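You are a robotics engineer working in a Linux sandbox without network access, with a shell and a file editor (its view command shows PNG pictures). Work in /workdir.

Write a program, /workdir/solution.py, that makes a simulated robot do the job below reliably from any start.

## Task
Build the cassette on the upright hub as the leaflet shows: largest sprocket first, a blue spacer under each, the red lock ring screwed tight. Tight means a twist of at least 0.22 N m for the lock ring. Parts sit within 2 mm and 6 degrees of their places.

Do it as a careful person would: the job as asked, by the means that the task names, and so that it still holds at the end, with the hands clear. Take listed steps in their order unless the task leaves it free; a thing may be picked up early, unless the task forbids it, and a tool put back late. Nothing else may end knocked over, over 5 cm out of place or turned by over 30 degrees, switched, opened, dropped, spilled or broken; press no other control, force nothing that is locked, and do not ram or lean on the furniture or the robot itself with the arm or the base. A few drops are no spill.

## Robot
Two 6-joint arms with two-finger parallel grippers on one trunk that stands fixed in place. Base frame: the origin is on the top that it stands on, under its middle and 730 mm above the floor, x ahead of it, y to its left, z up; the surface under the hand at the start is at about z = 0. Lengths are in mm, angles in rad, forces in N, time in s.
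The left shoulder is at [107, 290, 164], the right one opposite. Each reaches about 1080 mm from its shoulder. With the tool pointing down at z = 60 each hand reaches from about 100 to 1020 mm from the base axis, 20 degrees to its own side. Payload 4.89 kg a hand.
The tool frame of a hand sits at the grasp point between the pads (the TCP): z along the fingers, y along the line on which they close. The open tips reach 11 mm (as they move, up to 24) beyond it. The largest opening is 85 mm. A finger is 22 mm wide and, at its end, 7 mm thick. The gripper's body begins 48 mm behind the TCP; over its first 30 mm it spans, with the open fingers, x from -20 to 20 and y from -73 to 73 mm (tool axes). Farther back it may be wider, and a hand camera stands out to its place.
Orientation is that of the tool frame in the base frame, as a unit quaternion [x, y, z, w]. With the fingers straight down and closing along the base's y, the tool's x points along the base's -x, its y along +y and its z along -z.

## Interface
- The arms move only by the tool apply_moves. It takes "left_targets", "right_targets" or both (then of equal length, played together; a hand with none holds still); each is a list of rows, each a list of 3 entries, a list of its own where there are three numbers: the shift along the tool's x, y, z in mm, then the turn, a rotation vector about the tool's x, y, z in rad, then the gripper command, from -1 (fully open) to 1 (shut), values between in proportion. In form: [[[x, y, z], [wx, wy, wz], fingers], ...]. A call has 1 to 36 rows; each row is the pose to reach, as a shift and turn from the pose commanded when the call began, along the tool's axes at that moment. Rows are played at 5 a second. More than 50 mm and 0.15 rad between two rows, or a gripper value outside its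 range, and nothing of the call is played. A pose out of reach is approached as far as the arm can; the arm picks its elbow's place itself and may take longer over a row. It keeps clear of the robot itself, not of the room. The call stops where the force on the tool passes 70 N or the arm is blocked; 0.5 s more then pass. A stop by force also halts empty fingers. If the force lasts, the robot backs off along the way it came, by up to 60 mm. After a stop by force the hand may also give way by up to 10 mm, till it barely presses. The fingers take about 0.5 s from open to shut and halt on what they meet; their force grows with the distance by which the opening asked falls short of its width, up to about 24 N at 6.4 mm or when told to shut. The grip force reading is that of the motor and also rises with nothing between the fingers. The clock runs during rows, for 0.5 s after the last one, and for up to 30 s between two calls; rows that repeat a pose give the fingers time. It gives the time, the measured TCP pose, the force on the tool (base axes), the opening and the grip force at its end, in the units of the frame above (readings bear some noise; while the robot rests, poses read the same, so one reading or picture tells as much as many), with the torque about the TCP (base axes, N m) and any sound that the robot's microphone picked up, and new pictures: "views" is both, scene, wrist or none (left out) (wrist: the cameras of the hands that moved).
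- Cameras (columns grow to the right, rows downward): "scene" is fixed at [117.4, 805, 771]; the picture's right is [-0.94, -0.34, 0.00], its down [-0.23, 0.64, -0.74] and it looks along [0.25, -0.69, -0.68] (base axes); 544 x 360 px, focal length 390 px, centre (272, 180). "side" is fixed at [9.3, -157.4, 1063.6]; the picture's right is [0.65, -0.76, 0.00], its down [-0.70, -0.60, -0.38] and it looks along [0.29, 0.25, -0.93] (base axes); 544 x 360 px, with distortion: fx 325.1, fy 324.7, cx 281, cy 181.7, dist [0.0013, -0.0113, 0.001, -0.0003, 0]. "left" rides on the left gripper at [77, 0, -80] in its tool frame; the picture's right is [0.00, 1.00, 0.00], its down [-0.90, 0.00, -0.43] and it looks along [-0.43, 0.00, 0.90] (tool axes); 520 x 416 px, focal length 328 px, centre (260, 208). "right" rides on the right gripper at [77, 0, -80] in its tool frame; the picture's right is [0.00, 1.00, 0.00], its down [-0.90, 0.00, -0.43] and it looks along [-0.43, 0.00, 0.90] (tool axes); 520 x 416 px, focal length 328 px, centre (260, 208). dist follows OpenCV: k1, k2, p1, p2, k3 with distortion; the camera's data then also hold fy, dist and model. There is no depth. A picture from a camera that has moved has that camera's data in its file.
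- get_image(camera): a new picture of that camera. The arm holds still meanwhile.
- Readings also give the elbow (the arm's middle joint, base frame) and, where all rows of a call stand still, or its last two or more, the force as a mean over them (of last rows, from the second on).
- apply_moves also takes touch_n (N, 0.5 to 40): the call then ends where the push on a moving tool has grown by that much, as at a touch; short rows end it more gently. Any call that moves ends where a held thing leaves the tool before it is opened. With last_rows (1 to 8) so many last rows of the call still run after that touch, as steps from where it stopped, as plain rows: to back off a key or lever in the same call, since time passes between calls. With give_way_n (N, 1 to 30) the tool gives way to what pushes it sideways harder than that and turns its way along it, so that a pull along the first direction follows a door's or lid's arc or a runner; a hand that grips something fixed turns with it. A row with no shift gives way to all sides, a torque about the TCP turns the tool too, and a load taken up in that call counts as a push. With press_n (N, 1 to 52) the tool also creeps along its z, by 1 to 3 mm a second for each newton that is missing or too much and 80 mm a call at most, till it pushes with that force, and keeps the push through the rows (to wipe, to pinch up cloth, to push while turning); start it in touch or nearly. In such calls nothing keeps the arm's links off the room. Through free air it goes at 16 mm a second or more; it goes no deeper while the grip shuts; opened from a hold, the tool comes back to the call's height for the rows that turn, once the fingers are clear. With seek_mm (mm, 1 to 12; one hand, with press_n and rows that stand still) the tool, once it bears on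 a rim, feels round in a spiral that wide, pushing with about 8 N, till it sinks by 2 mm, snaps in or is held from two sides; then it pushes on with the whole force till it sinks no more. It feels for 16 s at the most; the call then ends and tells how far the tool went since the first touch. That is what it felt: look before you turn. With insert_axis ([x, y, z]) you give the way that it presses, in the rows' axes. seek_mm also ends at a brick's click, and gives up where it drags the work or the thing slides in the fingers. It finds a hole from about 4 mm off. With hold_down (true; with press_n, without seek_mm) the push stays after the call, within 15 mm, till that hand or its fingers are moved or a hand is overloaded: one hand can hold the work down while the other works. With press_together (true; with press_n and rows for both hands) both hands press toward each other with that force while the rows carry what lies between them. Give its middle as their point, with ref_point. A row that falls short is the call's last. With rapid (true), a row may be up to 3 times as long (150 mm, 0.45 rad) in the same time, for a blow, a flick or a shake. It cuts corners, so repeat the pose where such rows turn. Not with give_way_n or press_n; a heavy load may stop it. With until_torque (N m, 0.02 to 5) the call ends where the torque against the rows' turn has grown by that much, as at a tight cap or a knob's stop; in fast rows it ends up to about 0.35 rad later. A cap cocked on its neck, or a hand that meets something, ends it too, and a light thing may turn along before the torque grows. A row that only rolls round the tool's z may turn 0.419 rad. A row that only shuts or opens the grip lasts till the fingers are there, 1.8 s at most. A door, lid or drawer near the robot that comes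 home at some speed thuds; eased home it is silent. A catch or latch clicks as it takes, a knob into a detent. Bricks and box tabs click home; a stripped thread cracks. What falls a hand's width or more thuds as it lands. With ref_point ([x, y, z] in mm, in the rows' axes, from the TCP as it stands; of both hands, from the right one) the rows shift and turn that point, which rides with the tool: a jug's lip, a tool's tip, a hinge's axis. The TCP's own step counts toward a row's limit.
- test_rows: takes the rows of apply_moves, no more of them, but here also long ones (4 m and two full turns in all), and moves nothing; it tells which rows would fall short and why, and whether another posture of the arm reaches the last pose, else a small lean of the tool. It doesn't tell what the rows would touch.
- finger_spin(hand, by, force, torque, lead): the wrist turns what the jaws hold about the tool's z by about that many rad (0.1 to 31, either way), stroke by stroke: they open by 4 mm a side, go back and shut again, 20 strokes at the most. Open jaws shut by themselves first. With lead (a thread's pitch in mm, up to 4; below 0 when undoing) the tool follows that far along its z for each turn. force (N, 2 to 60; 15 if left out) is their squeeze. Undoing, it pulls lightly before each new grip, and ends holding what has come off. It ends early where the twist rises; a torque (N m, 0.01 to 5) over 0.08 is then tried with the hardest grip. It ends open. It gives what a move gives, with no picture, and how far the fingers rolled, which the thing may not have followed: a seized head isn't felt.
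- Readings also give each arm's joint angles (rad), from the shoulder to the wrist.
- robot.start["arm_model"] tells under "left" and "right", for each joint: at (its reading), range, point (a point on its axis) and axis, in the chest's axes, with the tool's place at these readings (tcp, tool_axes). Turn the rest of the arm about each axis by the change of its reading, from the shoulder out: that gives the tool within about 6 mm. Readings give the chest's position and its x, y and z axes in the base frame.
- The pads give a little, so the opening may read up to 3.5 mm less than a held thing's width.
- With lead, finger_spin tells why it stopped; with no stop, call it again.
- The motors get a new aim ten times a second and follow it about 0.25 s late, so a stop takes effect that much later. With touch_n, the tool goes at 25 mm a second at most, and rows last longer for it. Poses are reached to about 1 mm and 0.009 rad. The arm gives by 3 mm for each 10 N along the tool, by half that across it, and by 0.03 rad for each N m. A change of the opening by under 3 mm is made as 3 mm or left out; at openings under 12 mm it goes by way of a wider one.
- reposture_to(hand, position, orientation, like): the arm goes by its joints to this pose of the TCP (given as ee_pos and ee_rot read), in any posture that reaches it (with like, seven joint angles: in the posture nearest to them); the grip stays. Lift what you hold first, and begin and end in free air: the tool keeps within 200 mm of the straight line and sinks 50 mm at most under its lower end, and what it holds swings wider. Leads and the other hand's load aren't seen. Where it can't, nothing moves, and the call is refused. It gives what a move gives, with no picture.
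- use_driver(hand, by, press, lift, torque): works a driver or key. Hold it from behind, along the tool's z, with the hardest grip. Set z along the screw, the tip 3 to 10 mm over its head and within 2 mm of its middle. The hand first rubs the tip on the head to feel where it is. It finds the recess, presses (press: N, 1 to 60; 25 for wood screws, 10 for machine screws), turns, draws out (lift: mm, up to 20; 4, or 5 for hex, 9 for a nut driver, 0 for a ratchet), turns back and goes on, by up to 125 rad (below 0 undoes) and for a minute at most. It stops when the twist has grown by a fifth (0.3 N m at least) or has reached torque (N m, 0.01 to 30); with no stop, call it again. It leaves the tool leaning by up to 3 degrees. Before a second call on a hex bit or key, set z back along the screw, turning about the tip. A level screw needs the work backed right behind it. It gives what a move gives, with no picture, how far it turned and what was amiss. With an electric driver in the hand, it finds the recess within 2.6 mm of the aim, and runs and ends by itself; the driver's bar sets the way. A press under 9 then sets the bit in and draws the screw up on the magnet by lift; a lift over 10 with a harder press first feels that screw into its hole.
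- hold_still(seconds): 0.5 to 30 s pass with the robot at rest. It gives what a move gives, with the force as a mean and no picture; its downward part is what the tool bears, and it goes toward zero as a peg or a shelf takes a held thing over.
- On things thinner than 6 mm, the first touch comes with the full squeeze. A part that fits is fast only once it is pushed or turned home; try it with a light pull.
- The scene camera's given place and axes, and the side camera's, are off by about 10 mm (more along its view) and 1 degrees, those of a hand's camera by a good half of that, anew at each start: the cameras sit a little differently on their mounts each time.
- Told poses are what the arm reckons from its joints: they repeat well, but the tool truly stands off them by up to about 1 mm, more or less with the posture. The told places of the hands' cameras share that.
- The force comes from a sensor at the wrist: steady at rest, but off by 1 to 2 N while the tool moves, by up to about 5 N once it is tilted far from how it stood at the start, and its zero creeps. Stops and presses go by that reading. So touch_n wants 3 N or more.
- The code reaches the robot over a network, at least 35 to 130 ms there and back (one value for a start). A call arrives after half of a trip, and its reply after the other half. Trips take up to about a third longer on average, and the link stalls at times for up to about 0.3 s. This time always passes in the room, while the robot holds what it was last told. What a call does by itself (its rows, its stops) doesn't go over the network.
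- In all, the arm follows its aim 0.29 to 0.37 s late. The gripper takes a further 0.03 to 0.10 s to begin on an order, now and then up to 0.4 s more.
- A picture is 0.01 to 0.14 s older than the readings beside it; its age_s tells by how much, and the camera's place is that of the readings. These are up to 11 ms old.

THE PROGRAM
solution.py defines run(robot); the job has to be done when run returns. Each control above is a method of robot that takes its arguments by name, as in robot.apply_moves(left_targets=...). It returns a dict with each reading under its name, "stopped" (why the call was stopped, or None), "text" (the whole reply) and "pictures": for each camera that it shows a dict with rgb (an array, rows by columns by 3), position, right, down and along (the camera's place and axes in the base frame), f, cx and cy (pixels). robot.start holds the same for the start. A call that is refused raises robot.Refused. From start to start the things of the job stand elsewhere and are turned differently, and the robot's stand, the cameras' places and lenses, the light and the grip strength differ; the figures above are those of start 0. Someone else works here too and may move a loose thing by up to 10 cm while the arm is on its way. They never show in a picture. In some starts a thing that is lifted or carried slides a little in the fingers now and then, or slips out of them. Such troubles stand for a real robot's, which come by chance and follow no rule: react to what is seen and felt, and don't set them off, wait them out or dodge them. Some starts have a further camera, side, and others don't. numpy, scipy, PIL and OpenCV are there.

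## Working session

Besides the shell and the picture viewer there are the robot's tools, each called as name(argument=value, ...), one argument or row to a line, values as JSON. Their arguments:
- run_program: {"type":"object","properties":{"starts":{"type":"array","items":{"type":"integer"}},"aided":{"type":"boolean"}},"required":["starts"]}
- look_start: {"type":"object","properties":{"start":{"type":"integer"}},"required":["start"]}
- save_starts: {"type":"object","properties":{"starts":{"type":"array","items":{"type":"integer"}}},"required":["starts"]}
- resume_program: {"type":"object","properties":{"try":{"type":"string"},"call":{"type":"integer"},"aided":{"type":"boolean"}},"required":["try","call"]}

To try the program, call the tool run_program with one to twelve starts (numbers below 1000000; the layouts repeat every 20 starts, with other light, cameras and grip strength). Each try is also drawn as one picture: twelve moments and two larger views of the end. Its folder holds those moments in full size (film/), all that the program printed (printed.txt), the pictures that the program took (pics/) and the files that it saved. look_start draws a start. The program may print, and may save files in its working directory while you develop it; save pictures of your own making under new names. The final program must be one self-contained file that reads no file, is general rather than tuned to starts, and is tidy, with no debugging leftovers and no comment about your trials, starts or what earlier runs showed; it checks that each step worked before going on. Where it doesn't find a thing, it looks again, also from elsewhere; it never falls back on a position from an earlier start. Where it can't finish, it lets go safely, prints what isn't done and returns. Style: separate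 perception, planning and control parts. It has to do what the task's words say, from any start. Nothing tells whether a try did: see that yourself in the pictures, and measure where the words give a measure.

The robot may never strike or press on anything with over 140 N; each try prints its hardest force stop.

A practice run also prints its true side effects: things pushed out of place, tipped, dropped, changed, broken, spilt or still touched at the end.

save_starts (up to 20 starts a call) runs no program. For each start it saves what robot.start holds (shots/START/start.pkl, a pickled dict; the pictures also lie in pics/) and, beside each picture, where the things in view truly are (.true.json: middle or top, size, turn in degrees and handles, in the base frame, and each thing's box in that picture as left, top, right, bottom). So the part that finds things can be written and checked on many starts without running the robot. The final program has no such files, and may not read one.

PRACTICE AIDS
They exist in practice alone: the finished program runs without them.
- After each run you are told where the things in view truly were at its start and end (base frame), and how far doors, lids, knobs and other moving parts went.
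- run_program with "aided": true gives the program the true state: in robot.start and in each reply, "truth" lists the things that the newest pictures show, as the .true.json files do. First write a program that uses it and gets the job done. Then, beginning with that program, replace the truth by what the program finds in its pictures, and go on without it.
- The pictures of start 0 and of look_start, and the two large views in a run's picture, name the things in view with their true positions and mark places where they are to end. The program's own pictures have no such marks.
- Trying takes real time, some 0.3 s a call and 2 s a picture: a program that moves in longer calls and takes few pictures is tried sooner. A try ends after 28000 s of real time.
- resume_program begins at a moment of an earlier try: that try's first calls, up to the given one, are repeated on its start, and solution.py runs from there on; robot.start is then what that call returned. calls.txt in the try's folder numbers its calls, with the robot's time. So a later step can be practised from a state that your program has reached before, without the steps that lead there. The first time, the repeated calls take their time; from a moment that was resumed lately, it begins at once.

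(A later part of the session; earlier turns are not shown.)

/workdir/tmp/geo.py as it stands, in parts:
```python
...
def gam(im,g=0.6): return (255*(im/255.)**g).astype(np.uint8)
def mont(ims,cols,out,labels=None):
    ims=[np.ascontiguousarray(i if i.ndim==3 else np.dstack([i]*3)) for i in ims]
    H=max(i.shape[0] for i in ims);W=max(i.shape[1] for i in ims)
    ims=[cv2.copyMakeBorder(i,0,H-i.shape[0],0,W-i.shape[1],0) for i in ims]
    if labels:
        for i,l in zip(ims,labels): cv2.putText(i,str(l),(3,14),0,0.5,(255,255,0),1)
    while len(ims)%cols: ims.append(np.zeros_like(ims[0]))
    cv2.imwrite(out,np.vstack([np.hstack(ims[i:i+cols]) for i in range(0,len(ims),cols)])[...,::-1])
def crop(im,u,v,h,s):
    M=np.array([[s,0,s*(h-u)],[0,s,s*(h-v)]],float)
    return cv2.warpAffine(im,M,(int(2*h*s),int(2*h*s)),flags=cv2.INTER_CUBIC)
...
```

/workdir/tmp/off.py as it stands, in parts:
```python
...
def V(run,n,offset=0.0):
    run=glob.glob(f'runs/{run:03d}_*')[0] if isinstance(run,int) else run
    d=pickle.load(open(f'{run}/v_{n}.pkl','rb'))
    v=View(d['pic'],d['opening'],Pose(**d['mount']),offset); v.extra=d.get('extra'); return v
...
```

```bash
cd /workdir; cat src/20_percep.py; cat src/40_arm.py
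```

```text
# ======================================================================================
# Perception
# ======================================================================================

# Mixes of the logarithms of red, green and blue. The tints don't change with light or shade.
TINTS = {'light': (1 / 3, 1 / 3, 1 / 3), 'blue': (-1, 0, 1), 'green': (-1, 1, 0), 'red': (1, -1, 0)}


def logarithm(colours):
    return np.log(colours + 8)


class View:
    """One picture of a hand's camera. mount is how the camera sits off its told place."""

    def __init__(self, picture, opening, mount=IDENTITY, offset=0.0):
        axes = np.stack([picture['right'], picture['down'], picture['along']], 1)
        self.told = Pose(np.array(picture['position'], float) - offset, Rotation.from_matrix(axes).as_matrix())
        self.tool = self.told @ self.camera_in_tool().inverse()
        self.focal = float(picture['f'])
        self.centre = np.array([picture['cx'], picture['cy']], float)
        self.opening = opening
        self.rgb = np.asarray(picture['rgb'])
        self.smooth = gaussian_filter(self.rgb.astype(np.float32), (0.6, 0.6, 0))
        self.set_mount(mount)

    @staticmethod
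    def camera_in_tool():
        s, c = np.sin(CAMERA_LEAN), np.cos(CAMERA_LEAN)
        return Pose(CAMERA_PLACE, np.array([[0, -c, -s], [1, 0, 0], [0, -s, c]]))

    def set_mount(self, mount):
        self.camera = self.told @ mount
        self.hidden = self._finger_mask()

    def project(self, points, camera=None):
        camera = camera or self.camera
        local = (np.asarray(points) - camera.p) @ camera.R
        return self.centre + self.focal * local[..., :2] / np.maximum(local[..., 2:], 1.0)

    def on_level(self, pixel, z):
        """The point at height z that shows at this pixel."""
        ray = self.camera.R @ np.r_[(np.asarray(pixel) - self.centre) / self.focal, 1.0]
        return self.camera.p + ray * (z - self.camera.p[2]) / ray[2]

    def sample(self, pixels):
        """Colours at these pixels; nan outside the picture and on the hand's own fingers."""
        where = [pixels[..., 1] - 0.5, pixels[..., 0] - 0.5]
        colours = np.stack([map_coordinates(self.smooth[..., k], where, order=1, cval=np.nan) for k in range(3)], -1)
        colours[map_coordinates(self.hidden, where, order=0) > 0] = np.nan
        return colours

    def _finger_mask(self):
        mask = np.zeros(self.rgb.shape[:2], np.uint8)
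        half, tip = self.opening / 2, tip_reach(self.opening)
        boxes = [(12, half - 0.5, half + 9, tip - 42, tip + 1), (12, half + 4, half + 16, tip - 50, tip - 6),
                 (19, min(half, 25), 78, -60, tip - 36)]
        for wide, inner, outer, back, front in boxes:
            for side in (-1, 1):
                corners = [[x, side * y, z] for x in (-wide, wide) for y in (inner, outer) for z in (back, front)]
                pixels = np.round(self.project(self.tool.apply(corners)) - 0.5).astype(np.int32)
                cv2.fillConvexPoly(mask, cv2.convexHull(pixels), 1)
        return mask


@dataclass
class Contour:
    """Edge points of a thing in its own frame, with level normals that point out of the material.

    The tint falls by at least contrast along the normal (no tint: any change will do). A wall of the given depth
    hangs below the points; where it faces the camera, its lower edge is the outline.
    With far_only, the points whose wall faces the camera are left out.
    """
    points: np.ndarray
    normals: np.ndarray
    tint: str
    contrast: float
    wall: float = 0.0
    far_only: bool = False

    def seen_from(self, eye):
        facing = np.sum((eye - self.points) * self.normals, 1) > 0
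        keep = ~facing if self.far_only else np.ones(len(facing), bool)
        return (self.points - np.outer(facing, UP * self.wall))[keep], self.normals[keep]


def circle(radius, z, tint, contrast, inward=False, count=72, **options):
    out = heading(np.arange(count) * 2 * np.pi / count)
    return Contour(out * radius + UP * z, -out if inward else out, tint, contrast, **options)


def locate_edges(view, contour, pose, reach):
    """Look up to reach pixels across the contour for its edge.

    Returns the model points, where each was found, the normals in the picture, and whether
    each could be seen and was found.
    """
    points, normals = contour.seen_from(pose.inverse().apply(view.camera.p))
    pixels = view.project(pose.apply(points))
    along = view.project(pose.apply(points + 0.1 * np.cross(UP, normals))) - pixels
    outward = view.project(pose.apply(points + 0.1 * normals)) - pixels
    across = along[:, ::-1] * [-1, 1] / (np.linalg.norm(along, axis=1, keepdims=True) + 1e-9)
    across *= np.where(np.sum(across * outward, 1) < 0, -1, 1)[:, None]
    offsets = np.arange(-reach - 2.25, reach + 2.26, 0.25)
    colours = view.sample(pixels[:, None] + across[:, None] * offsets[:, None])
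    change, offsets = colours[:, :-8] - colours[:, 8:], offsets[4:-4]
    ratio = logarithm(colours[:, :-8]) - logarithm(colours[:, 8:])
    fall = ratio @ TINTS[contour.tint] if contour.tint else np.linalg.norm(ratio, axis=2)
    visible = ~np.isnan(fall[:, len(offsets) // 2])
    here = fall[:, 5:-5]
    peak = (here >= fall[:, 4:-6]) & (here > fall[:, 6:-4]) & (here > contour.contrast)
    merit = np.sqrt(np.where(peak, here, 0)) * np.exp(-0.5 * (offsets[5:-5] / reach) ** 2)
    row, best = np.arange(len(points))[:, None], merit.argmax(1)[:, None] + 5
    # Logarithms pull a blurred edge toward its dark side, so the plain colours give its place.
    near = best + np.arange(-5, 6)
    steepness = np.nan_to_num(np.sum(change[row, near] * change[row, best], 2))
    weight = np.maximum(steepness - 0.7 * steepness.max(1, keepdims=True), 0) + 1e-9
    shift = np.sum(weight * offsets[near], 1) / weight.sum(1)
    return points, pixels + across * shift[:, None], across, visible, visible & peak.any(1)


@dataclass
class Fit:
    """A fitted pose, and for each contour how many points were in sight and on an edge."""
    pose: Pose
    visible: np.ndarray
    matched: np.ndarray
    mount: Pose = IDENTITY

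    def share(self, contours=slice(None)):
        return float(np.sum(self.matched[contours]) / max(np.sum(self.visible[contours]), 20))


def fit_contours(views, contours, pose, freedom, reaches=(5, 3, 2, 1.5), mount=None):
    """Move a model till its contours lie on the edges in the views.

    freedom is how far each of the six coordinates (along the model's axes) may be off the given
    pose. With a mount, the camera's mount is fitted too, from that one on.
    """
    freedom = np.array(freedom, float)
    if mount is not None:
        freedom = np.r_[freedom, [10.0] * 3, [0.03] * 3]
    free = freedom > 0

    def unpack(x):
        step = np.zeros(len(free))
        step[free] = x * freedom[free]
        return pose.nudged(step[:6]), None if mount is None else mount.nudged(step[6:])

    def misfits(x, edges):
        model, seat = unpack(x)
        cameras = {view: view.camera if seat is None else view.told @ seat for view in views}
        return [np.sum((view.project(model.apply(points), cameras[view]) - pixels) * across, 1)
                for view, (points, pixels, across, _, _) in edges]

    def residuals(x, edges, scale):
        errors = np.concatenate([e[edge[4]] for e, (_, edge) in zip(misfits(x, edges), edges)])
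        return np.r_[np.sign(errors) * scale * np.sqrt(np.log1p((errors / scale) ** 2)), x]

    x = np.zeros(free.sum())
    for reach in reaches:
        edges = [(view, locate_edges(view, c, unpack(x)[0], reach)) for view in views for c in contours]
        x = least_squares(residuals, x, args=(edges, max(0.5, reach / 3)), max_nfev=25, xtol=1e-4).x
        if mount is not None:
            for view in views:
                view.set_mount(unpack(x)[1])
    counts = [(edge[3].sum(), np.sum(edge[4] & (np.abs(e) < 0.9)))
              for e, (_, edge) in zip(misfits(x, edges), edges)]
    visible, matched = np.reshape(counts, (len(views), len(contours), 2)).sum(0).T
    return Fit(unpack(x)[0], visible, matched, unpack(x)[1] or IDENTITY)


def plate_contour():
    points, normals = [], []
    for side in range(4):
        out, along = heading(side * np.pi / 2), heading((side + 1) * np.pi / 2)
        spread = np.arange(4 - PLATE_HALF[1 - side % 2], PLATE_HALF[1 - side % 2] - 3, 4)
        points.append(out * PLATE_HALF[side % 2] + np.outer(spread, along) + UP * PLATE_THICKNESS)
        normals.append(np.tile(out, (len(spread), 1)))
    return Contour(np.vstack(points), np.vstack(normals), 'green', 0.1, wall=PLATE_THICKNESS)


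PLATE = plate_contour()
FLANGE = circle(FLANGE_RADIUS, FLANGE_HEIGHT, 'light', 0.12)
AXLE = circle(AXLE_RADIUS, AXLE_HEIGHT, 'light', 0.12, count=48)
RIM = circle(RIM_RADIUS, RIM_HEIGHT, 'light', 0.12, inward=True)


def sprocket_contours(teeth, tint='blue', **options):
    pitch_radius = CHAIN_PITCH / 2 / np.sin(np.pi / teeth)

    def outline(angle):
        phase = np.abs(wrap(angle * teeth / (2 * np.pi), 1))
        return heading(angle) * (pitch_radius + np.interp(phase, np.linspace(0, 0.5, 11), TOOTH_OUTLINE))[:, None]

    angles = (np.arange(teeth)[:, None] + [0, .17, .22, .27, .32, .5, .68, .73, .78, .83]).ravel() * 2 * np.pi / teeth
    normals = np.cross(outline(angles + 0.25 / teeth) - outline(angles - 0.25 / teeth), UP)
    rim = Contour(outline(angles), normals / np.linalg.norm(normals, axis=1, keepdims=True), tint, 0.08, **options)
    angles = (np.arange(SPLINES)[:, None] + [-.1, 0, .1, .35, .45, .55, .65]).ravel() * 2 * np.pi / SPLINES
    radii = np.where(np.abs(wrap(angles, 2 * np.pi / SPLINES)) < NOTCH_WIDTH / 2, NOTCH_RADIUS, BORE_RADIUS)
    return [rim, Contour(heading(angles) * radii[:, None], -heading(angles), tint, 0.08, **options)]


def spacer_contours(outer=20.5, inner=17.6, wall=3.0):
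    return [circle(outer, 0, 'blue', 0.15, wall=wall), circle(inner, 0, 'blue', 0.15, inward=True, wall=wall)]


def ring_contours(outer=20.0, inner=11.0, flange=6.0, height=10.5):
    return [circle(outer, 0, 'red', 0.15, wall=flange), circle(inner, 0, 'red', 0.15, inward=True, wall=height)]


# ======================================================================================
# Control
# ======================================================================================

class Arm:
    """One arm. It keeps track of the commanded pose, since rows are given relative to that."""

    def __init__(self, robot, side):
        self.robot, self.side = robot, side
        self.reading = robot.start
        self.mount, self.offsets = IDENTITY, []
        self.aim = self.pose
        self.fingers = 1 - 2 * min(self.opening / FULL_OPENING, 1.0)

    def _read(self, name):
        return self.reading[f'{self.side}_{name}']

    @property
    def pose(self):
        return Pose(np.array(self._read('ee_pos'), float), Rotation.from_quat(self._read('ee_rot')).as_matrix())

    @property
    def opening(self):
        return float(self._read('grip_width'))

    @property
    def force(self):
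        return np.array(self._read('force'), float)

    def look(self):
        picture = self.robot.get_image(camera=self.side)['pictures'][self.side]
        self.offsets.append(View(picture, self.opening).tool.p - self.pose.p)
        return View(picture, self.opening, self.mount, np.mean(self.offsets[-20:], 0))

    def play(self, poses, **options):
        """Play up to 36 poses as rows. Returns why the call was stopped, or None."""
        start = self.aim
        steps = [start.step_to(pose) for pose in poses]
        rows = [[step[:3].tolist(), step[3:].tolist(), self.fingers] for step in steps]
        self.reading = self.robot.apply_moves(**{f'{self.side}_targets': rows}, views='none', **options)
        # The arm ignores steps of under a millimetre but keeps them in its aim.
        moved = max(np.linalg.norm(step[:3]) for step in steps) > 1.5
        stopped = self.reading['stopped']
        self.aim = self.pose if moved or stopped or 'press_n' in options else poses[-1]
        return stopped

    def move(self, *stations, stride=30.0, swing=0.13, settle=0, **options):
        """Go through the stations in straight lines; stride and swing are the most for a row."""
        poses, last = [], self.aim
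        for station in stations:
            step = last.step_to(station)
            count = int(np.ceil(max(np.linalg.norm(step[:3]) / stride, np.linalg.norm(step[3:]) / swing, 1)))
            poses += [last.nudged(step * (k + 1) / count) for k in range(count)]
            last = station
        poses += [last] * settle
        for first in range(0, len(poses), 36):
            stopped = self.play(poses[first:first + 36], **options)
            if stopped:
                return stopped
        return None

    def set_opening(self, opening):
        self.fingers = float(np.clip(1 - 2 * opening / FULL_OPENING, -1, 1))
        self.play([self.aim] * 3)
```

```bash
cd /workdir; cat src/dev_base.py; echo ------; cat src/dev1.py; echo ------; cat src/dev2.py; echo ------; cat tmp/off.py; echo -----; cat tmp/sp.py; cat tmp/mont.py
```

```text
# ---- dev
import pickle
_n=[0]
def save(view,name):
    _n[0]+=1
    pickle.dump(dict(pic=dict(rgb=view.rgb,position=view.told.p,right=view.told.R[:,0],down=view.told.R[:,1],along=view.told.R[:,2],f=view.focal,cx=view.centre[0],cy=view.centre[1]),opening=view.opening,mount=(view.told.inverse()@view.camera).__dict__),open(f'v_{name}.pkl','wb'))
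    return view
def rep(a,tag=''):
    L=a.reading;h=a.side
    print(tag,'t',L['clock'],h[0],L[h+'_ee_pos'],'F',L[h+'_force'],'T',L[h+'_wrist_torque'],'w',L[h+'_grip_width'],L[h+'_finger_force'],(L['stopped'] or '')[:70],[l for l in L['text'].split('\n') if 'sound' in l or 'hear' in l])
def ps(P): return f'{np.round(P.p,2)} yaw {np.degrees(P.yaw):.2f} tilt {np.round(np.degrees(P.R[:2,2]),2)}'
def tool(p,yaw=0,lean=0): return Pose(np.array(p,float),turn(UP*yaw)@turn([0,lean,0])@FINGERS_DOWN.R)
def eye(p,yaw=0,lean=CAMERA_LEAN):
    t=tool(p,yaw,lean); return t.shifted(-t.R@CAMERA_PLACE)
def calib(a,hub):
    top=hub.p+UP*AXLE_HEIGHT
    V=[]
    for i,T in enumerate([eye(top+UP*150),tool(top+UP*45,1.2),tool(top+UP*45,-1.2),tool(top+UP*30,0),tool(top+UP*90+[-30,0,0],0,-0.25)]):
        a.move(T); V.append(save(a.look(),f'cal{a.side}{i}'))
    f=fit_contours(V,[PLATE],hub,[10,10,2,0,0,.2],(20,12,8,5,3),mount=IDENTITY)
    f=fit_contours(V,[PLATE,FLANGE,AXLE,RIM],f.pose,[10,10,2,0,0,.2],(4,3,2,1.5,1.5),mount=f.mount)
    a.mount=f.mount
    print(a.side,ps(f.pose),f.visible,f.matched,np.round(IDENTITY.step_to(f.mount),4))
    return f.pose
------
def calib(a,hub):
    top=hub.p+UP*AXLE_HEIGHT
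    V=[]
    for i,T in enumerate([eye(top+UP*150),tool(top+UP*45,1.2),tool(top+UP*45,-1.2),tool(top+UP*30,0),tool(top+UP*90+[-30,0,0],0,-0.25)]):
        a.move(T); V.append(save(a.look(),f'cal{a.side}{i}'))
    f=fit_contours(V,[PLATE],hub,[10,10,2,0,0,.2],(20,12,8,5,3),mount=IDENTITY)
    f=fit_contours(V,[PLATE,FLANGE,AXLE,RIM],f.pose,[10,10,2,0,0,.2],(4,3,2,1.5,1.5),mount=f.mount)
    a.mount=f.mount
    print(a.side,ps(f.pose),f.visible,f.matched,np.round(IDENTITY.step_to(f.mount),4))
    return f.pose
def run(robot):
    L,R=Arm(robot,'left'),Arm(robot,'right')
    park={L:tool([330,330,220]),R:tool([330,-160,220])}
    for a in (L,R): a.move(park[a].at_height(330),park[a])
    hub={}
    for a in (L,R):
        hub[a]=calib(a,Pose.level([335,96,12],-np.pi/2)); a.move(park[a])
    SP=[(220,235),(220,325),(220,415),(315,235),(315,325),(315,415),(410,235),(410,325)]
    S={18:(417,-40,-90),17:(213,-145,-73),16:(417,-250,-56),15:(315,-145,-39),14:(417,-145,-22),13:(213,-40,-5),12:(315,-250,12),11:(315,-40,29)}
    for k,N in enumerate((18,17,16)):
      for a in (L,R):
        H=hub[a]; dz=H.p[2]-12
        if a is L: C=spacer_contours(); th=3; P=Pose.level([*SP[7-k],27+dz],-np.pi/2); w=41
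        else: C=sprocket_contours(N); th=1.8; P=Pose.level([*S[N][:2],25.8+dz],np.radians(S[N][2])); w=2*(6.35/np.sin(np.pi/N)+2)
        tag=f'{a.side[0]}{N}'
        a.set_opening(min(85.3,w+16))
        a.move(tool(P.p,P.yaw+np.pi/2).at_height(200),tool(P.p,P.yaw+np.pi/2).at_height(70))
        v=save(a.look(),tag+'pre'); f=fit_contours([v],C,P,[5,5,0,0,0,.1 if a is R else 0]); print(tag,'pre',ps(f.pose),f.visible,f.matched)
        P=f.pose
        f=fit_contours([v],C,P,[5,5,5,.1,.1,.1 if a is R else 0]); print(tag,'pre6',ps(f.pose),f.visible,f.matched)
        G=tool(P.p+UP*(tip_reach(w)-th-2.5),P.yaw+np.pi/2)
        a.move(G,stride=10); a.set_opening(0); rep(a,'grasp')
        v=save(a.look(),tag+'grip'); f=fit_contours([v],C,P,[5,5,5,.1,.1,.1 if a is R else 0]); print(tag,'grip',ps(f.pose),f.visible,f.matched)
        held=v.tool.inverse()@P
        print('held',ps(FINGERS_DOWN@held))
        a.move(G.shifted(UP*10),stride=4); rep(a,'lift')
        T=tool(H.p+UP*(AXLE_HEIGHT+8+tip_reach(w)),H.yaw+np.pi/2)
        a.move(G.at_height(T.p[2]),T.shifted([-100,0,0])); rep(a,'carry')
        v=save(a.look(),tag+'wood'); f=fit_contours([v],C,v.tool@held,[5,5,5,.1,.1,.1 if a is R else 0]); print(tag,'wood',ps(FINGERS_DOWN@v.tool.inverse()@f.pose),f.visible,f.matched)
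        f=fit_contours([v],C,v.tool@held,[5,5,0,.1,.1,.1 if a is R else 0]); print(tag,'wood z fixed',ps(FINGERS_DOWN@v.tool.inverse()@f.pose),f.visible,f.matched)
        held=v.tool.inverse()@f.pose
        a.move(T)
        v=save(a.look(),tag+'hover'); f=fit_contours([v],C,v.tool@held,[5,5,5,.1,.1,.1 if a is R else 0],(3,2,1.5)); print(tag,'hover',ps(FINGERS_DOWN@v.tool.inverse()@f.pose),f.visible,f.matched)
        f=fit_contours([v],[PLATE,AXLE,RIM],H,[5,5,0,0,0,.1]); print(tag,'hub',ps(f.pose),f.visible,f.matched); H=f.pose
        def at(z): return Pose.level(H.p+UP*(z+th),H.yaw)@held.inverse()
        a.move(at(RIM_HEIGHT+2),stride=3); rep(a,'above'); save(a.look(),tag+'above')
        a.move(at(RIM_HEIGHT-6),stride=1,touch_n=3); rep(a,'enter');print('part bottom',(a.pose@held).p-UP*th-H.p); save(a.look(),tag+'enter')
        a.move(at(RIM_HEIGHT-45),stride=2,touch_n=3); rep(a,'down');print('part bottom',(a.pose@held).p-UP*th-H.p); save(a.look(),tag+'down')
        a.set_opening(min(85.3,w+12)); rep(a,'open')
        a.move(T); v=save(a.look(),tag+'after')
        f=fit_contours([v],[PLATE,AXLE,RIM],H,[5,5,0,0,0,.1]); print(tag,'hub after',ps(f.pose),f.visible,f.matched)
        a.move(T.at_height(200),park[a])
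------
def run(robot):
    L,R=Arm(robot,'left'),Arm(robot,'right')
    park={L:tool([330,330,220]),R:tool([330,-160,220])}
    for a in (L,R): a.move(park[a].at_height(330),park[a])
    a=R; H=calib(a,Pose.level([335,96,12],-np.pi/2))
    T=tool([335,95,155]); a.move(T)
    def meas(tag):
        v=a.look(); f=fit_contours([v],[PLATE,AXLE,RIM,FLANGE],H,[5,5,5,.02,.02,.1],(5,3,2,1.5,1.5))
        true=H@f.pose.inverse()@v.tool
        rv=lambda P: np.round(np.degrees(Rotation.from_matrix(P.R@FINGERS_DOWN.R.T).as_rotvec()),2)
        print(tag,'aim',np.round(a.aim.p-T.p,2),'ee',np.round(a.pose.p-T.p,2),'cam',np.round(v.tool.p-T.p,2),'vis',np.round(true.p-T.p,2),'| aim',rv(a.aim),'cam',rv(v.tool),'vis',rv(true))
    meas('0')
    for i in range(7): a.play([a.aim.shifted([0,0.25,0])]); meas('y+')
    for i in range(8): a.play([a.aim.shifted([0,0,2*(-1)**i])]); meas('z')
    for i in range(3): a.play([a.aim.nudged([0,0,0,0,0,0.003])]); meas('rz')
    for i in range(4): a.play([a.aim.shifted([0,0,20]),a.aim]); meas('far')
    a.move(park[a])
    a=L
    a.move(tool([464,398,150]))
    a.set_opening(56)
    for i,T in enumerate([eye([464,398,170]),tool([464,398,60]),tool([464,398,60],1.5),tool([464,398,60],-1.0)]):
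        a.move(T); save(a.look(),f'ring{i}')
    a.move(tool([464,398,60]),tool([464,398,16+22]),stride=8); a.set_opening(0); rep(a,'ring'); save(a.look(),'ringgrip')
    a.move(tool([464,398,100]),tool([380,200,240],np.pi/2)); save(a.look(),'ringheld')
    for i,(z,lean) in enumerate([(220,-1.127),(180,-1.4)]):
        R.move(eye([380,50,z+60],np.pi/2,-0.9),eye([380,50,z],np.pi/2,lean)); rep(R); save(R.look(),f'ringside{i}')
    R.move(eye([380,50,280],np.pi/2,-0.9))
------
import sys,pickle,glob,os
sys.path.insert(0,'tmp')
from geo import gam,mont,crop
for f in sorted(glob.glob('src/[123]0_*.py'))+sorted(glob.glob('src/2[1-9]_*.py')): exec(compile(open(f).read(),f,'exec'))
def ps(P): return f'{np.round(P.p,2)} yaw {np.degrees(P.yaw):.2f} tilt {np.round(np.degrees(P.R[:2,2]),2)}'
np.set_printoptions(suppress=True,linewidth=200)
def V(run,n,offset=0.0):
    run=glob.glob(f'runs/{run:03d}_*')[0] if isinstance(run,int) else run
    d=pickle.load(open(f'{run}/v_{n}.pkl','rb'))
    v=View(d['pic'],d['opening'],Pose(**d['mount']),offset); v.extra=d.get('extra'); return v
def overlay(v,items,u=260,w=260,h=110,s=3,g=.7):
    im=np.ascontiguousarray(gam(crop(v.rgb,u,w,h,s),g))
    for C,P in items:
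        for c in C:
            pts,q,n,vis,fo=locate_edges(v,c,P,1.5); uv=v.project(P.apply(pts)); e=((uv-q)*n).sum(1)
            for (a,b),vi,f,ee in zip((uv-.5-[u-h,w-h])*s,vis,fo,e):
                if vi: cv2.circle(im,(int(a*16),int(b*16)),14,(0,255,0) if f and abs(ee)<.9 else (255,0,0),-1,cv2.LINE_AA,4)
    return im
-----
exec(open('tmp/off.py').read())
off=np.array([-.25,-.55,.7])
obs=[(V(6,'l18pre',off),(410,325)),(V(6,'l17pre',off),(410,235)),(V(6,'l16pre',off),(315,415))]+[(V(6,f'calleft{i}',off),(315,235)) for i in ()]
obs+=[(V(6,'l18grip',off),(410,325)),(V(6,'l17grip',off),(410,235))]
# radial residuals of top-only and wall edges
for v,xy in obs:
    P=Pose.level([*xy,27.2])
    f=fit_contours([v],spacer_contours(),P,[5,5,0,0,0,0]);out=[ps(f.pose)]
    for c in spacer_contours():
        pts,q,n,vis,fo=locate_edges(v,c,f.pose,2); e=((q-v.project(f.pose.apply(pts)))*n).sum(1)
        e[~fo]=np.nan; out.append(np.round(np.nanmedian(np.roll(e,3).reshape(12,6),1),1))
    print(*out,sep='\n   ')
ims=[]
for n in ('l18hover','l18wood'):
    v=V(6,n,off); P=Pose.level(v.tool.p+[0,0,-17.7]); f=fit_contours([v],spacer_contours(),P,[5,5,5,.1,.1,0]);print(ps(f.pose.shifted(-v.tool.p)),f.visible,f.matched)
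    ims.append(overlay(v,[(spacer_contours(),f.pose)],260,285,62,7))
mont(ims,2,'tmp/a.png')
Vs=[V(7,f'ring{i}') for i in range(4)]
f=fit_contours(Vs,ring_contours(),Pose.level([464,398,22.5]),[5,5,5,.1,.1,0]);print(ps(f.pose),f.visible,f.matched)
for v in Vs[:2]:
    for c in ring_contours():
        pts,q,n,vis,fo=locate_edges(v,c,f.pose,2); e=((q-v.project(f.pose.apply(pts)))*n).sum(1)
        e[~fo]=np.nan; print(np.round(np.nanmedian(np.roll(e,3).reshape(12,6),1),1))
import sys,cv2,numpy as np,os
out=sys.argv[1]; cols=int(sys.argv[2]); sc=float(sys.argv[3]); fs=sys.argv[4:]
ims=[]
for f in fs:
    im=cv2.imread(f)
    im=cv2.resize(im,None,fx=sc,fy=sc,interpolation=cv2.INTER_CUBIC if sc>1 else cv2.INTER_AREA)
    cv2.putText(im,os.path.basename(f),(3,14),0,0.5,(0,255,255),1)
    ims.append(im)
H=max(i.shape[0] for i in ims);W=max(i.shape[1] for i in ims)
ims=[cv2.copyMakeBorder(i,0,H-i.shape[0],0,W-i.shape[1],0) for i in ims]
while len(ims)%cols: ims.append(np.zeros_like(ims[0]))
cv2.imwrite(out,np.vstack([np.hstack(ims[i:i+cols]) for i in range(0,len(ims),cols)]))
```

View /workdir/start0/pics/000_scene.png

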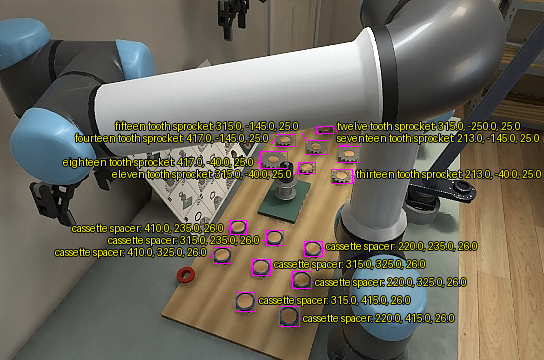

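```bash
cd /workdir; ls runs/006_start0 runs/007_start0 | head -120; ls shots/0 shots/0/pics; cat tmp/geo.py; python3 tmp/mont.py tmp/a.png 2 1 shots/0/pics/000_left.png shots/0/pics/000_right.png shots/5/pics/000_left.png shots/5/pics/000_right.png
```

```text
runs/006_start0:
calls.txt
film
film.png
pics
printed.txt
solution.py
v_calleft0.pkl
v_calleft1.pkl
v_calleft2.pkl
v_calleft3.pkl
v_calleft4.pkl
v_calright0.pkl
v_calright1.pkl
v_calright2.pkl
v_calright3.pkl
v_calright4.pkl
v_l16above.pkl
v_l16after.pkl
v_l16down.pkl
v_l16enter.pkl
v_l16grip.pkl
v_l16hover.pkl
v_l16pre.pkl
v_l16wood.pkl
v_l17above.pkl
v_l17after.pkl
v_l17down.pkl
v_l17enter.pkl
v_l17grip.pkl
v_l17hover.pkl
v_l17pre.pkl
v_l17wood.pkl
v_l18above.pkl
v_l18after.pkl
v_l18down.pkl
v_l18enter.pkl
v_l18grip.pkl
v_l18hover.pkl
v_l18pre.pkl
v_l18wood.pkl
v_r16above.pkl
v_r16after.pkl
v_r16down.pkl
v_r16enter.pkl
v_r16grip.pkl
v_r16hover.pkl
v_r16pre.pkl
v_r16wood.pkl
v_r17above.pkl
v_r17after.pkl
v_r17down.pkl
v_r17enter.pkl
v_r17grip.pkl
v_r17hover.pkl
v_r17pre.pkl
v_r17wood.pkl
v_r18above.pkl
v_r18after.pkl
v_r18down.pkl
v_r18enter.pkl
v_r18grip.pkl
v_r18hover.pkl
v_r18pre.pkl
v_r18wood.pkl

runs/007_start0:
calls.txt
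film
film.png
pics
printed.txt
solution.py
v_calright0.pkl
v_calright1.pkl
v_calright2.pkl
v_calright3.pkl
v_calright4.pkl
v_ring0.pkl
v_ring1.pkl
v_ring2.pkl
v_ring3.pkl
v_ringgrip.pkl
v_ringheld.pkl
v_ringside0.pkl
v_ringside1.pkl
shots/0:
pics
start.pkl

shots/0/pics:
000_left.json
000_left.png
000_left.true.json
000_right.json
000_right.png
000_right.true.json
000_scene.json
000_scene.png
000_scene.true.json
000_side.json
000_side.png
000_side.true.json
import json,numpy as np,cv2
def load(p):
    c=json.load(open(p+'.json')); c={k:(np.array(v) if isinstance(v,list) else v) for k,v in c.items()}
    c['rgb']=cv2.imread(p+'.png')[...,::-1].copy(); return c
def ray(c,u,v):
    d=c['along']+c['right']*(u-c['cx'])/c['f']+c['down']*(v-c['cy'])/c['f']; return d/np.linalg.norm(d)
def tri(obs):
    A=np.zeros((3,3));b=np.zeros(3)
    for c,u,v in obs:
        d=ray(c,u,v);M=np.eye(3)-np.outer(d,d);A+=M;b+=M@c['position']
    return np.linalg.solve(A,b)
def onz(c,u,v,z):
    d=ray(c,u,v);return c['position']+d*(z-c['position'][2])/d[2]
def proj(c,P):
    q=np.asarray(P,float)-c['position'];z=q@c['along']
    return np.stack([c['cx']+c['f']*(q@c['right'])/z,c['cy']+c['f']*(q@c['down'])/z],-1)
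import pickle
def vload(run,name):
    d=pickle.load(open(f'{run}/v_{name}.pkl','rb')); c=d['pic']; c['read']=d['read']; c['truth']=d.get('truth'); return c
def gam(im,g=0.6): return (255*(im/255.)**g).astype(np.uint8)
def mont(ims,cols,out,labels=None):
    ims=[np.ascontiguousarray(i if i.ndim==3 else np.dstack([i]*3)) for i in ims]
    H=max(i.shape[0] for i in ims);W=max(i.shape[1] for i in ims)
    ims=[cv2.copyMakeBorder(i,0,H-i.shape[0],0,W-i.shape[1],0) for i in ims]
    if labels:
        for i,l in zip(ims,labels): cv2.putText(i,str(l),(3,14),0,0.5,(255,255,0),1)
    while len(ims)%cols: ims.append(np.zeros_like(ims[0]))
    cv2.imwrite(out,np.vstack([np.hstack(ims[i:i+cols]) for i in range(0,len(ims),cols)])[...,::-1])
def crop(im,u,v,h,s):
    M=np.array([[s,0,s*(h-u)],[0,s,s*(h-v)]],float)
    return cv2.warpAffine(im,M,(int(2*h*s),int(2*h*s)),flags=cv2.INTER_CUBIC)
def ortho(c,cen,half,res):
    g=np.arange(-half,half,res)+res/2
    X,Y=np.meshgrid(g,g,indexing='ij')
    P=np.stack([cen[0]+X,cen[1]+Y,cen[2]+0*X],-1); uv=proj(c,P).astype(np.float32)
    return cv2.remap(c['rgb'],uv[...,0]-.5,uv[...,1]-.5,cv2.INTER_CUBIC)
```

View /workdir/tmp/a.png

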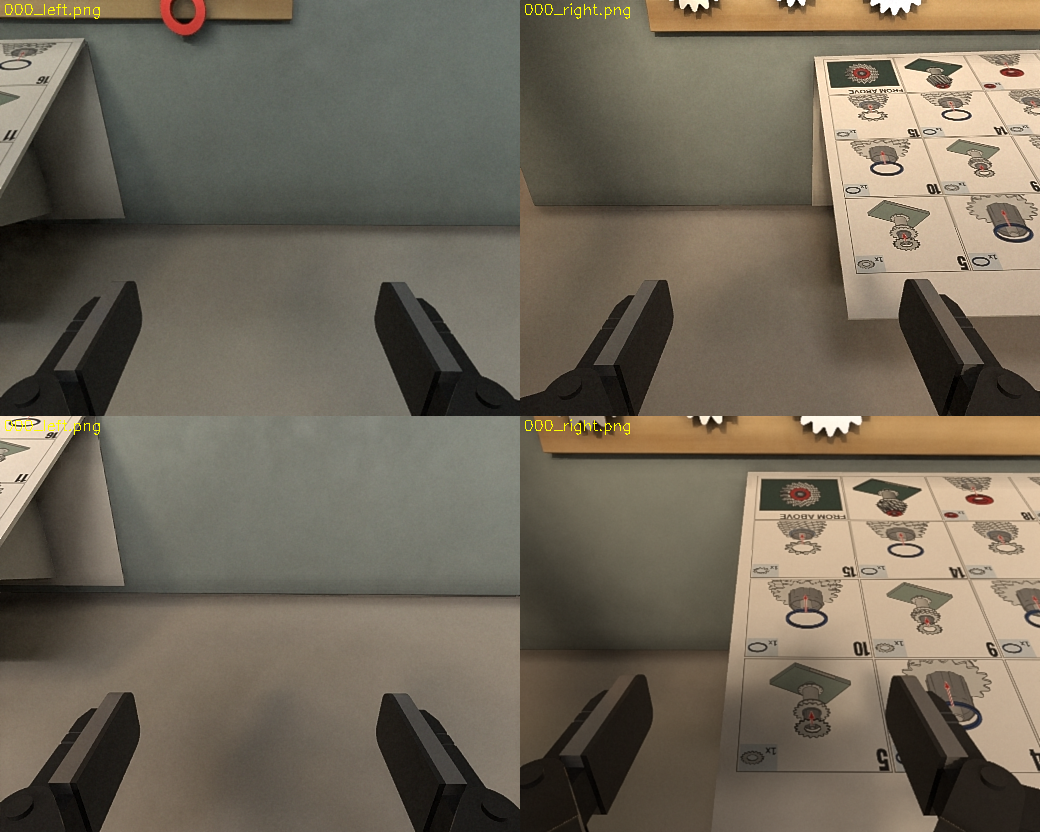

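```bash
cd /workdir; cat runs/006_start0/printed.txt | cut -c1-220 | head -100
```

```text
left [334.65  94.57  12.96] yaw -89.89 tilt [0. 0.] [600 360 240 360] [438 214 187 272] [-2.8550e-01 -3.2526e+00 -2.5995e+00 -6.0000e-04  5.3000e-03 -7.6000e-03]
right [334.82  96.15  11.7 ] yaw -90.04 tilt [0. 0.] [600 360 240 360] [447 225 196 280] [-1.9988e+00 -3.3071e+00 -6.4352e+00 -1.2000e-03 -1.9000e-03  4.8000e-03]
l18 pre [409.34 324.64  27.96] yaw -90.00 tilt [0. 0.] [72 72] [68 69]
l18 pre6 [410.28 324.66  26.32] yaw -90.00 tilt [-2.18  0.41] [72 72] [70 72]
grasp t 48.6 l [409.4, 324.9, 44.9] F [0.4, 0.0, 0.6] T [-0.02, 0.05, 0.01] w 40.8 22.9  []
l18 grip [410.79 324.44  26.15] yaw -90.00 tilt [-3.62 -0.09] [55 72] [36 65]
held [  0.03   0.33 -17.72] yaw -89.82 tilt [0.06 0.21]
lift t 50.0 l [409.5, 324.8, 54.6] F [0.3, 0.1, -0.3] T [-0.03, 0.04, -0.01] w 40.8 23.9  []
carry t 53.6 l [234.6, 94.9, 170.3] F [0.5, 0.3, 0.0] T [-0.05, 0.08, 0.01] w 40.8 23.8  []
l18 wood [ -0.51  -0.06 -17.18] yaw -89.82 tilt [0.81 0.69] [54 72] [31 44]
l18 wood z fixed [ -0.11  -0.06 -17.72] yaw -89.82 tilt [0.37 0.51] [54 72] [30 40]
l18 hover [ -2.42   0.06 -14.59] yaw -89.81 tilt [-0.03  0.73] [50 72] [14 63]
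l18 hub [334.89  94.43  12.96] yaw -89.82 tilt [0. 0.] [120  48  72] [65 44 37]
above t 57.2 l [334.5, 94.5, 156.6] F [0.6, -0.3, 0.2] T [0.04, 0.08, 0.02] w 40.8 23.8  []
enter t 59.8 l [334.5, 94.5, 150.0] F [-0.6, 0.2, 0.9] T [0.04, 0.05, 0.03] w 40.8 23.6 stopped in row 9 (left hand): the force on the tool changed by as much []
part bottom [ -0.36271709   0.19162318 116.31646858]
down t 60.9 l [334.4, 94.5, 150.0] F [0.1, 0.2, 0.7] T [0.04, 0.07, 0.02] w 40.8 23.6 stopped in row 2 (left hand): the force on the tool changed by as much []
part bottom [ -0.46271709   0.19162318 116.31646858]
open t 62.5 l [334.7, 93.9, 149.9] F [0.3, 0.2, 0.1] T [-0.03, 0.05, 0.03] w 52.7 0.0  []
l18 hub after [334.75  94.32  12.96] yaw -89.94 tilt [0. 0.] [120  48  72] [65 47 66]
r18 pre [416.63 -39.03  25.5 ] yaw -90.09 tilt [0. 0.] [180  63] [165  60]
r18 pre6 [416.17 -39.03  26.25] yaw -90.09 tilt [-0.23  0.02] [180  63] [173  60]
grasp t 73.4 r [416.0, -39.2, 34.6] F [0.6, 0.7, 0.5] T [-0.11, 0.05, -0.03] w 76.8 23.9  []
r18 grip [416.14 -38.02  26.52] yaw -90.00 tilt [-0.   -1.64] [161  63] [135  61]
held [ 0.76 -1.05 -8.96] yaw -90.16 tilt [ 0.11 -0.11]
lift t 74.9 r [416.8, -39.0, 45.0] F [-0.1, -0.2, -0.3] T [0.01, -0.04, -0.02] w 76.8 23.4  []
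carry t 78.0 r [234.3, 96.1, 159.8] F [0.6, -0.1, 0.2] T [0.04, 0.06, -0.01] w 76.8 23.6  []
r18 wood [ 0.04 -0.07 -7.88] yaw -90.08 tilt [-0.09 -1.94] [160  63] [101  12]
r18 wood z fixed [ 0.42  0.04 -8.96] yaw -90.22 tilt [-1.5  -1.76] [161  63] [101  11]
r18 hover [ 0.27 -0.08 -7.93] yaw -89.99 tilt [ 0.02 -2.1 ] [160  63] [69 34]
r18 hub [335.09  96.12  11.7 ] yaw -89.87 tilt [0. 0.] [120  48  72] [55 48 27]
above t 81.8 r [334.6, 96.1, 145.0] F [-0.1, 0.1, 0.0] T [-0.03, -0.03, -0.02] w 76.8 23.3  []
enter t 83.5 r [335.0, 96.6, 143.8] F [0.0, 0.4, 0.3] T [-0.06, -0.04, -0.01] w 76.8 23.9 stopped in row 5 (right hand): the force on the tool changed by as muc []
part bottom [7.87819936e-02 2.14585821e-01 1.21342054e+02]
down t 84.7 r [335.0, 96.6, 143.8] F [0.0, 0.1, 0.4] T [-0.01, -0.03, -0.01] w 76.8 23.8 stopped in row 3 (right hand): the force on the tool changed by as muc []
part bottom [7.87819936e-02 2.14585821e-01 1.21342054e+02]
open t 86.3 r [334.1, 96.3, 144.0] F [-0.7, 0.1, -0.3] T [-0.02, -0.12, -0.02] w 85.3 0.1  []
r18 hub after [335.01  96.02  11.7 ] yaw -89.69 tilt [0. 0.] [120  48  72] [51 48 55]
l17 pre [409.5  234.65  27.96] yaw -90.00 tilt [0. 0.] [72 72] [68 58]
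l17 pre6 [410.33 234.63  26.53] yaw -90.00 tilt [-2.31  0.06] [72 72] [64 72]
grasp t 97.8 l [410.1, 234.5, 45.0] F [0.4, -0.5, 0.6] T [0.07, 0.07, 0.01] w 40.8 23.6  []
l17 grip [410.97 234.31  25.79] yaw -90.00 tilt [-3.7  -0.06] [56 72] [38 66]
held [ -0.49   0.49 -17.54] yaw -90.12 tilt [ 0.23 -0.  ]
lift t 99.3 l [409.9, 234.6, 54.7] F [0.5, 0.2, -0.4] T [-0.05, 0.08, -0.01] w 40.8 24.2  []
carry t 102.4 l [234.7, 93.8, 170.2] F [0.3, 0.3, -0.3] T [-0.06, 0.06, 0.0] w 40.8 24.4  []
l17 wood [ -1.13  -0.13 -16.95] yaw -90.12 tilt [0.14 0.81] [54 72] [26 61]
l17 wood z fixed [ -0.7   -0.14 -17.54] yaw -90.12 tilt [-0.41  0.64] [54 72] [26 55]
l17 hover [ -2.01   0.09 -15.98] yaw -90.11 tilt [-1.18  0.39] [51 72] [16 61]
l17 hub [334.84  94.51  12.96] yaw -89.98 tilt [0. 0.] [120  48  72] [53 44 40]
above t 106.0 l [335.3, 94.5, 156.1] F [0.5, 0.3, 0.6] T [-0.04, 0.08, 0.0] w 40.8 23.4  []
enter t 108.6 l [335.4, 94.7, 148.1] F [-0.3, 0.2, 0.1] T [0.03, 0.06, 0.02] w 40.8 23.6  []
part bottom [ -0.23891216   0.22044261 114.60182262]
down t 110.6 l [335.4, 94.8, 138.3] F [0.9, 0.6, 0.2] T [-0.05, 0.08, 0.0] w 40.8 23.7 stopped in row 7 (left hand): the force on the tool changed by as much []
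part bottom [ -0.23891216   0.32044261 104.80182262]
open t 112.2 l [335.3, 94.7, 139.2] F [0.6, 0.3, 0.2] T [-0.05, 0.08, 0.0] w 52.7 0.1  []
l17 hub after [334.63  94.72  12.96] yaw -89.76 tilt [0. 0.] [120  48  72] [52 48 61]
r17 pre [ 212.33 -143.92   25.5 ] yaw -73.05 tilt [0. 0.] [170  63] [154  60]
r17 pre6 [ 211.94 -144.04   26.06] yaw -73.07 tilt [-0.34 -0.12] [170  63] [162  60]
grasp t 123.2 r [212.3, -143.9, 35.9] F [0.0, -0.4, 0.8] T [0.03, -0.04, -0.01] w 72.8 23.8  []
r17 grip [ 211.83 -143.2    26.41] yaw -73.10 tilt [ 0.15 -0.83] [151  63] [137  60]
held [  0.11  -0.89 -10.02] yaw -90.16 tilt [ 0.01 -0.11]
lift t 124.6 r [212.5, -144.2, 45.9] F [-0.3, -0.5, -0.9] T [0.08, -0.06, 0.0] w 72.8 23.5  []
carry t 128.0 r [235.0, 95.8, 162.2] F [-0.6, -0.2, 0.0] T [0.03, -0.12, -0.01] w 72.8 23.8  []
r17 wood [-0.13 -0.07 -9.37] yaw -90.17 tilt [-0.39 -1.07] [152  63] [70 15]
r17 wood z fixed [  0.27  -0.06 -10.02] yaw -90.13 tilt [-0.98 -0.96] [152  63] [63 19]
r17 hover [-0.02 -0.02 -9.17] yaw -90.19 tilt [-0.05 -0.91] [151  63] [66 39]
r17 hub [334.74  96.05  11.7 ] yaw -90.14 tilt [0. 0.] [120  48  72] [53 47 20]
above t 131.7 r [334.7, 96.0, 146.4] F [0.2, 0.7, -0.7] T [-0.1, 0.03, 0.0] w 72.8 23.7  []
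enter t 133.3 r [335.0, 96.1, 145.0] F [-0.2, -0.5, 0.3] T [0.07, -0.07, 0.0] w 72.8 23.7 stopped in row 5 (right hand): the force on the tool changed by as muc []
part bottom [  0.40110022  -0.16344598 121.48047124]
down t 134.5 r [335.1, 96.1, 145.0] F [-0.1, -0.5, 0.2] T [0.1, -0.05, 0.0] w 72.8 23.4 stopped in row 3 (right hand): the force on the tool changed by as muc []
part bottom [  0.50110022  -0.16344598 121.48047124]
open t 136.1 r [335.0, 96.1, 144.9] F [-0.3, -0.1, 0.2] T [0.02, -0.07, 0.0] w 84.7 0.0  []
r17 hub after [334.8   96.15  11.7 ] yaw -89.88 tilt [0. 0.] [120  48  72] [55 47 67]
l16 pre [314.46 414.61  27.96] yaw -90.00 tilt [0. 0.] [72 72] [56 64]
l16 pre6 [315.39 414.71  26.49] yaw -90.00 tilt [-2.31  0.68] [72 72] [51 70]
grasp t 147.5 l [314.1, 414.9, 45.5] F [0.6, 0.4, 0.3] T [-0.05, 0.09, 0.01] w 40.8 23.7  []
l16 grip [315.42 414.44  26.37] yaw -90.00 tilt [-1.03  0.45] [56 72] [54 45]
held [  0.53   0.27 -18.37] yaw -90.15 tilt [0.02 0.03]
lift t 149.1 l [314.2, 415.0, 54.9] F [0.3, 0.1, -0.4] T [-0.02, 0.06, 0.0] w 40.8 24.0  []
carry t 153.0 l [234.3, 94.2, 169.4] F [0.4, 0.5, 0.1] T [-0.07, 0.08, 0.01] w 40.8 23.9  []
l16 wood [ -0.73  -0.04 -16.8 ] yaw -90.15 tilt [1.43 0.77] [54 72] [28 55]
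l16 wood z fixed [ 5.200e-01 -1.000e-02 -1.837e+01] yaw -90.15 tilt [-0.39  0.52] [54 72] [25 52]
l16 hover [-1.760e+00 -1.000e-02 -1.545e+01] yaw -90.14 tilt [-0.79  0.15] [50 72] [15 60]
l16 hub [335.04  94.59  12.96] yaw -89.73 tilt [0. 0.] [120  48  72] [57 42 40]
above t 156.6 l [335.2, 94.4, 157.0] F [0.3, 0.0, 0.2] T [-0.01, 0.06, 0.01] w 40.8 23.7  []
enter t 159.3 l [334.5, 94.9, 149.9] F [0.3, 0.1, 0.6] T [0.05, 0.1, 0.01] w 40.8 23.7 stopped in row 9 (left hand): the force on the tool changed by as much []
part bottom [-9.73028649e-02  4.94146544e-01  1.15570054e+02]
down t 160.5 l [334.5, 94.9, 149.9] F [0.6, 0.0, 0.8] T [0.03, 0.08, 0.01] w 40.8 23.7 stopped in row 3 (left hand): the force on the tool changed by as much []
part bottom [-9.73028649e-02  4.94146544e-01  1.15570054e+02]
open t 162.1 l [334.5, 94.9, 149.9] F [0.4, 0.1, 0.6] T [0.01, 0.08, 0.01] w 52.7 0.0  []
l16 hub after [334.45  94.61  12.96] yaw -90.07 tilt [0. 0.] [120  48  72] [51 48 67]
r16 pre [ 416.3  -248.81   25.5 ] yaw -56.02 tilt [0. 0.] [160  63] [140  63]
r16 pre6 [ 415.9  -249.08   26.18] yaw -56.03 tilt [-0.17 -0.23] [160  63] [149  62]
grasp t 173.0 r [415.9, -249.4, 37.6] F [1.0, -0.4, -0.3] T [0.04, 0.11, 0.0] w 68.7 24.3  []
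r16 grip [ 415.37 -248.17   27.39] yaw -55.97 tilt [ 1.82 -2.68] [141  63] [134  58]
held [ -0.13  -1.12 -11.91] yaw -90.02 tilt [ 0.   -0.05]
lift t 174.4 r [416.1, -249.3, 47.0] F [0.4, -0.4, -0.5] T [0.05, 0.05, -0.03] w 68.7 23.7  []
carry t 178.6 r [235.1, 96.0, 163.0] F [0.4, 0.2, -0.5] T [-0.04, 0.01, 0.0] w 68.7 24.0  []
r16 wood [ -0.63  -0.04 -10.5 ] yaw -90.04 tilt [-1.16 -2.66] [141  63] [52 12]
```

```bash
cd /workdir; cat > tmp/t.py <<'E'
exec(open('tmp/off.py').read())
ims=[gam(V(6,n).rgb,.7) for n in ('calleft0','l18hover','r18hover','r18after','l17down','r16after')]
mont(ims,3,'tmp/a.png')
E
python3 tmp/t.py
```

```text
(no output)
```

View /workdir/tmp/a.png

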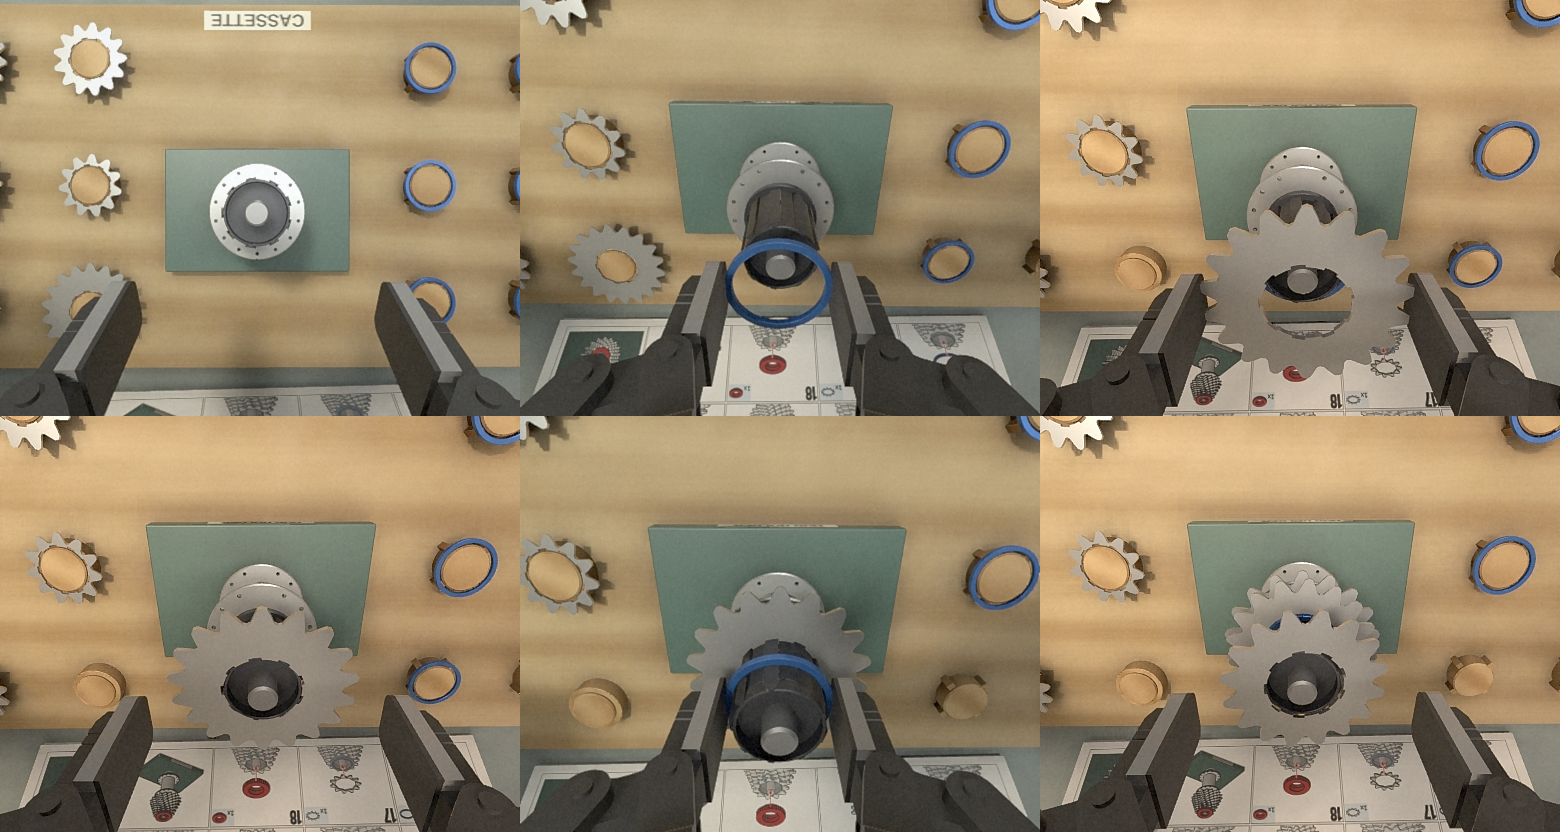

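```bash
cd /workdir; cat > tmp/t.py <<'E'
exec(open('tmp/off.py').read())
ns=[a+b for a in ('l18','r18','l17','r17','l16','r16') for b in ('hover','down','after')]
ims=[gam(crop(V(6,n).rgb,260,255,100,1.3),.7) for n in ns]
mont(ims,6,'tmp/a.png',ns)
E
python3 tmp/t.py
```

```text
(no output)
```

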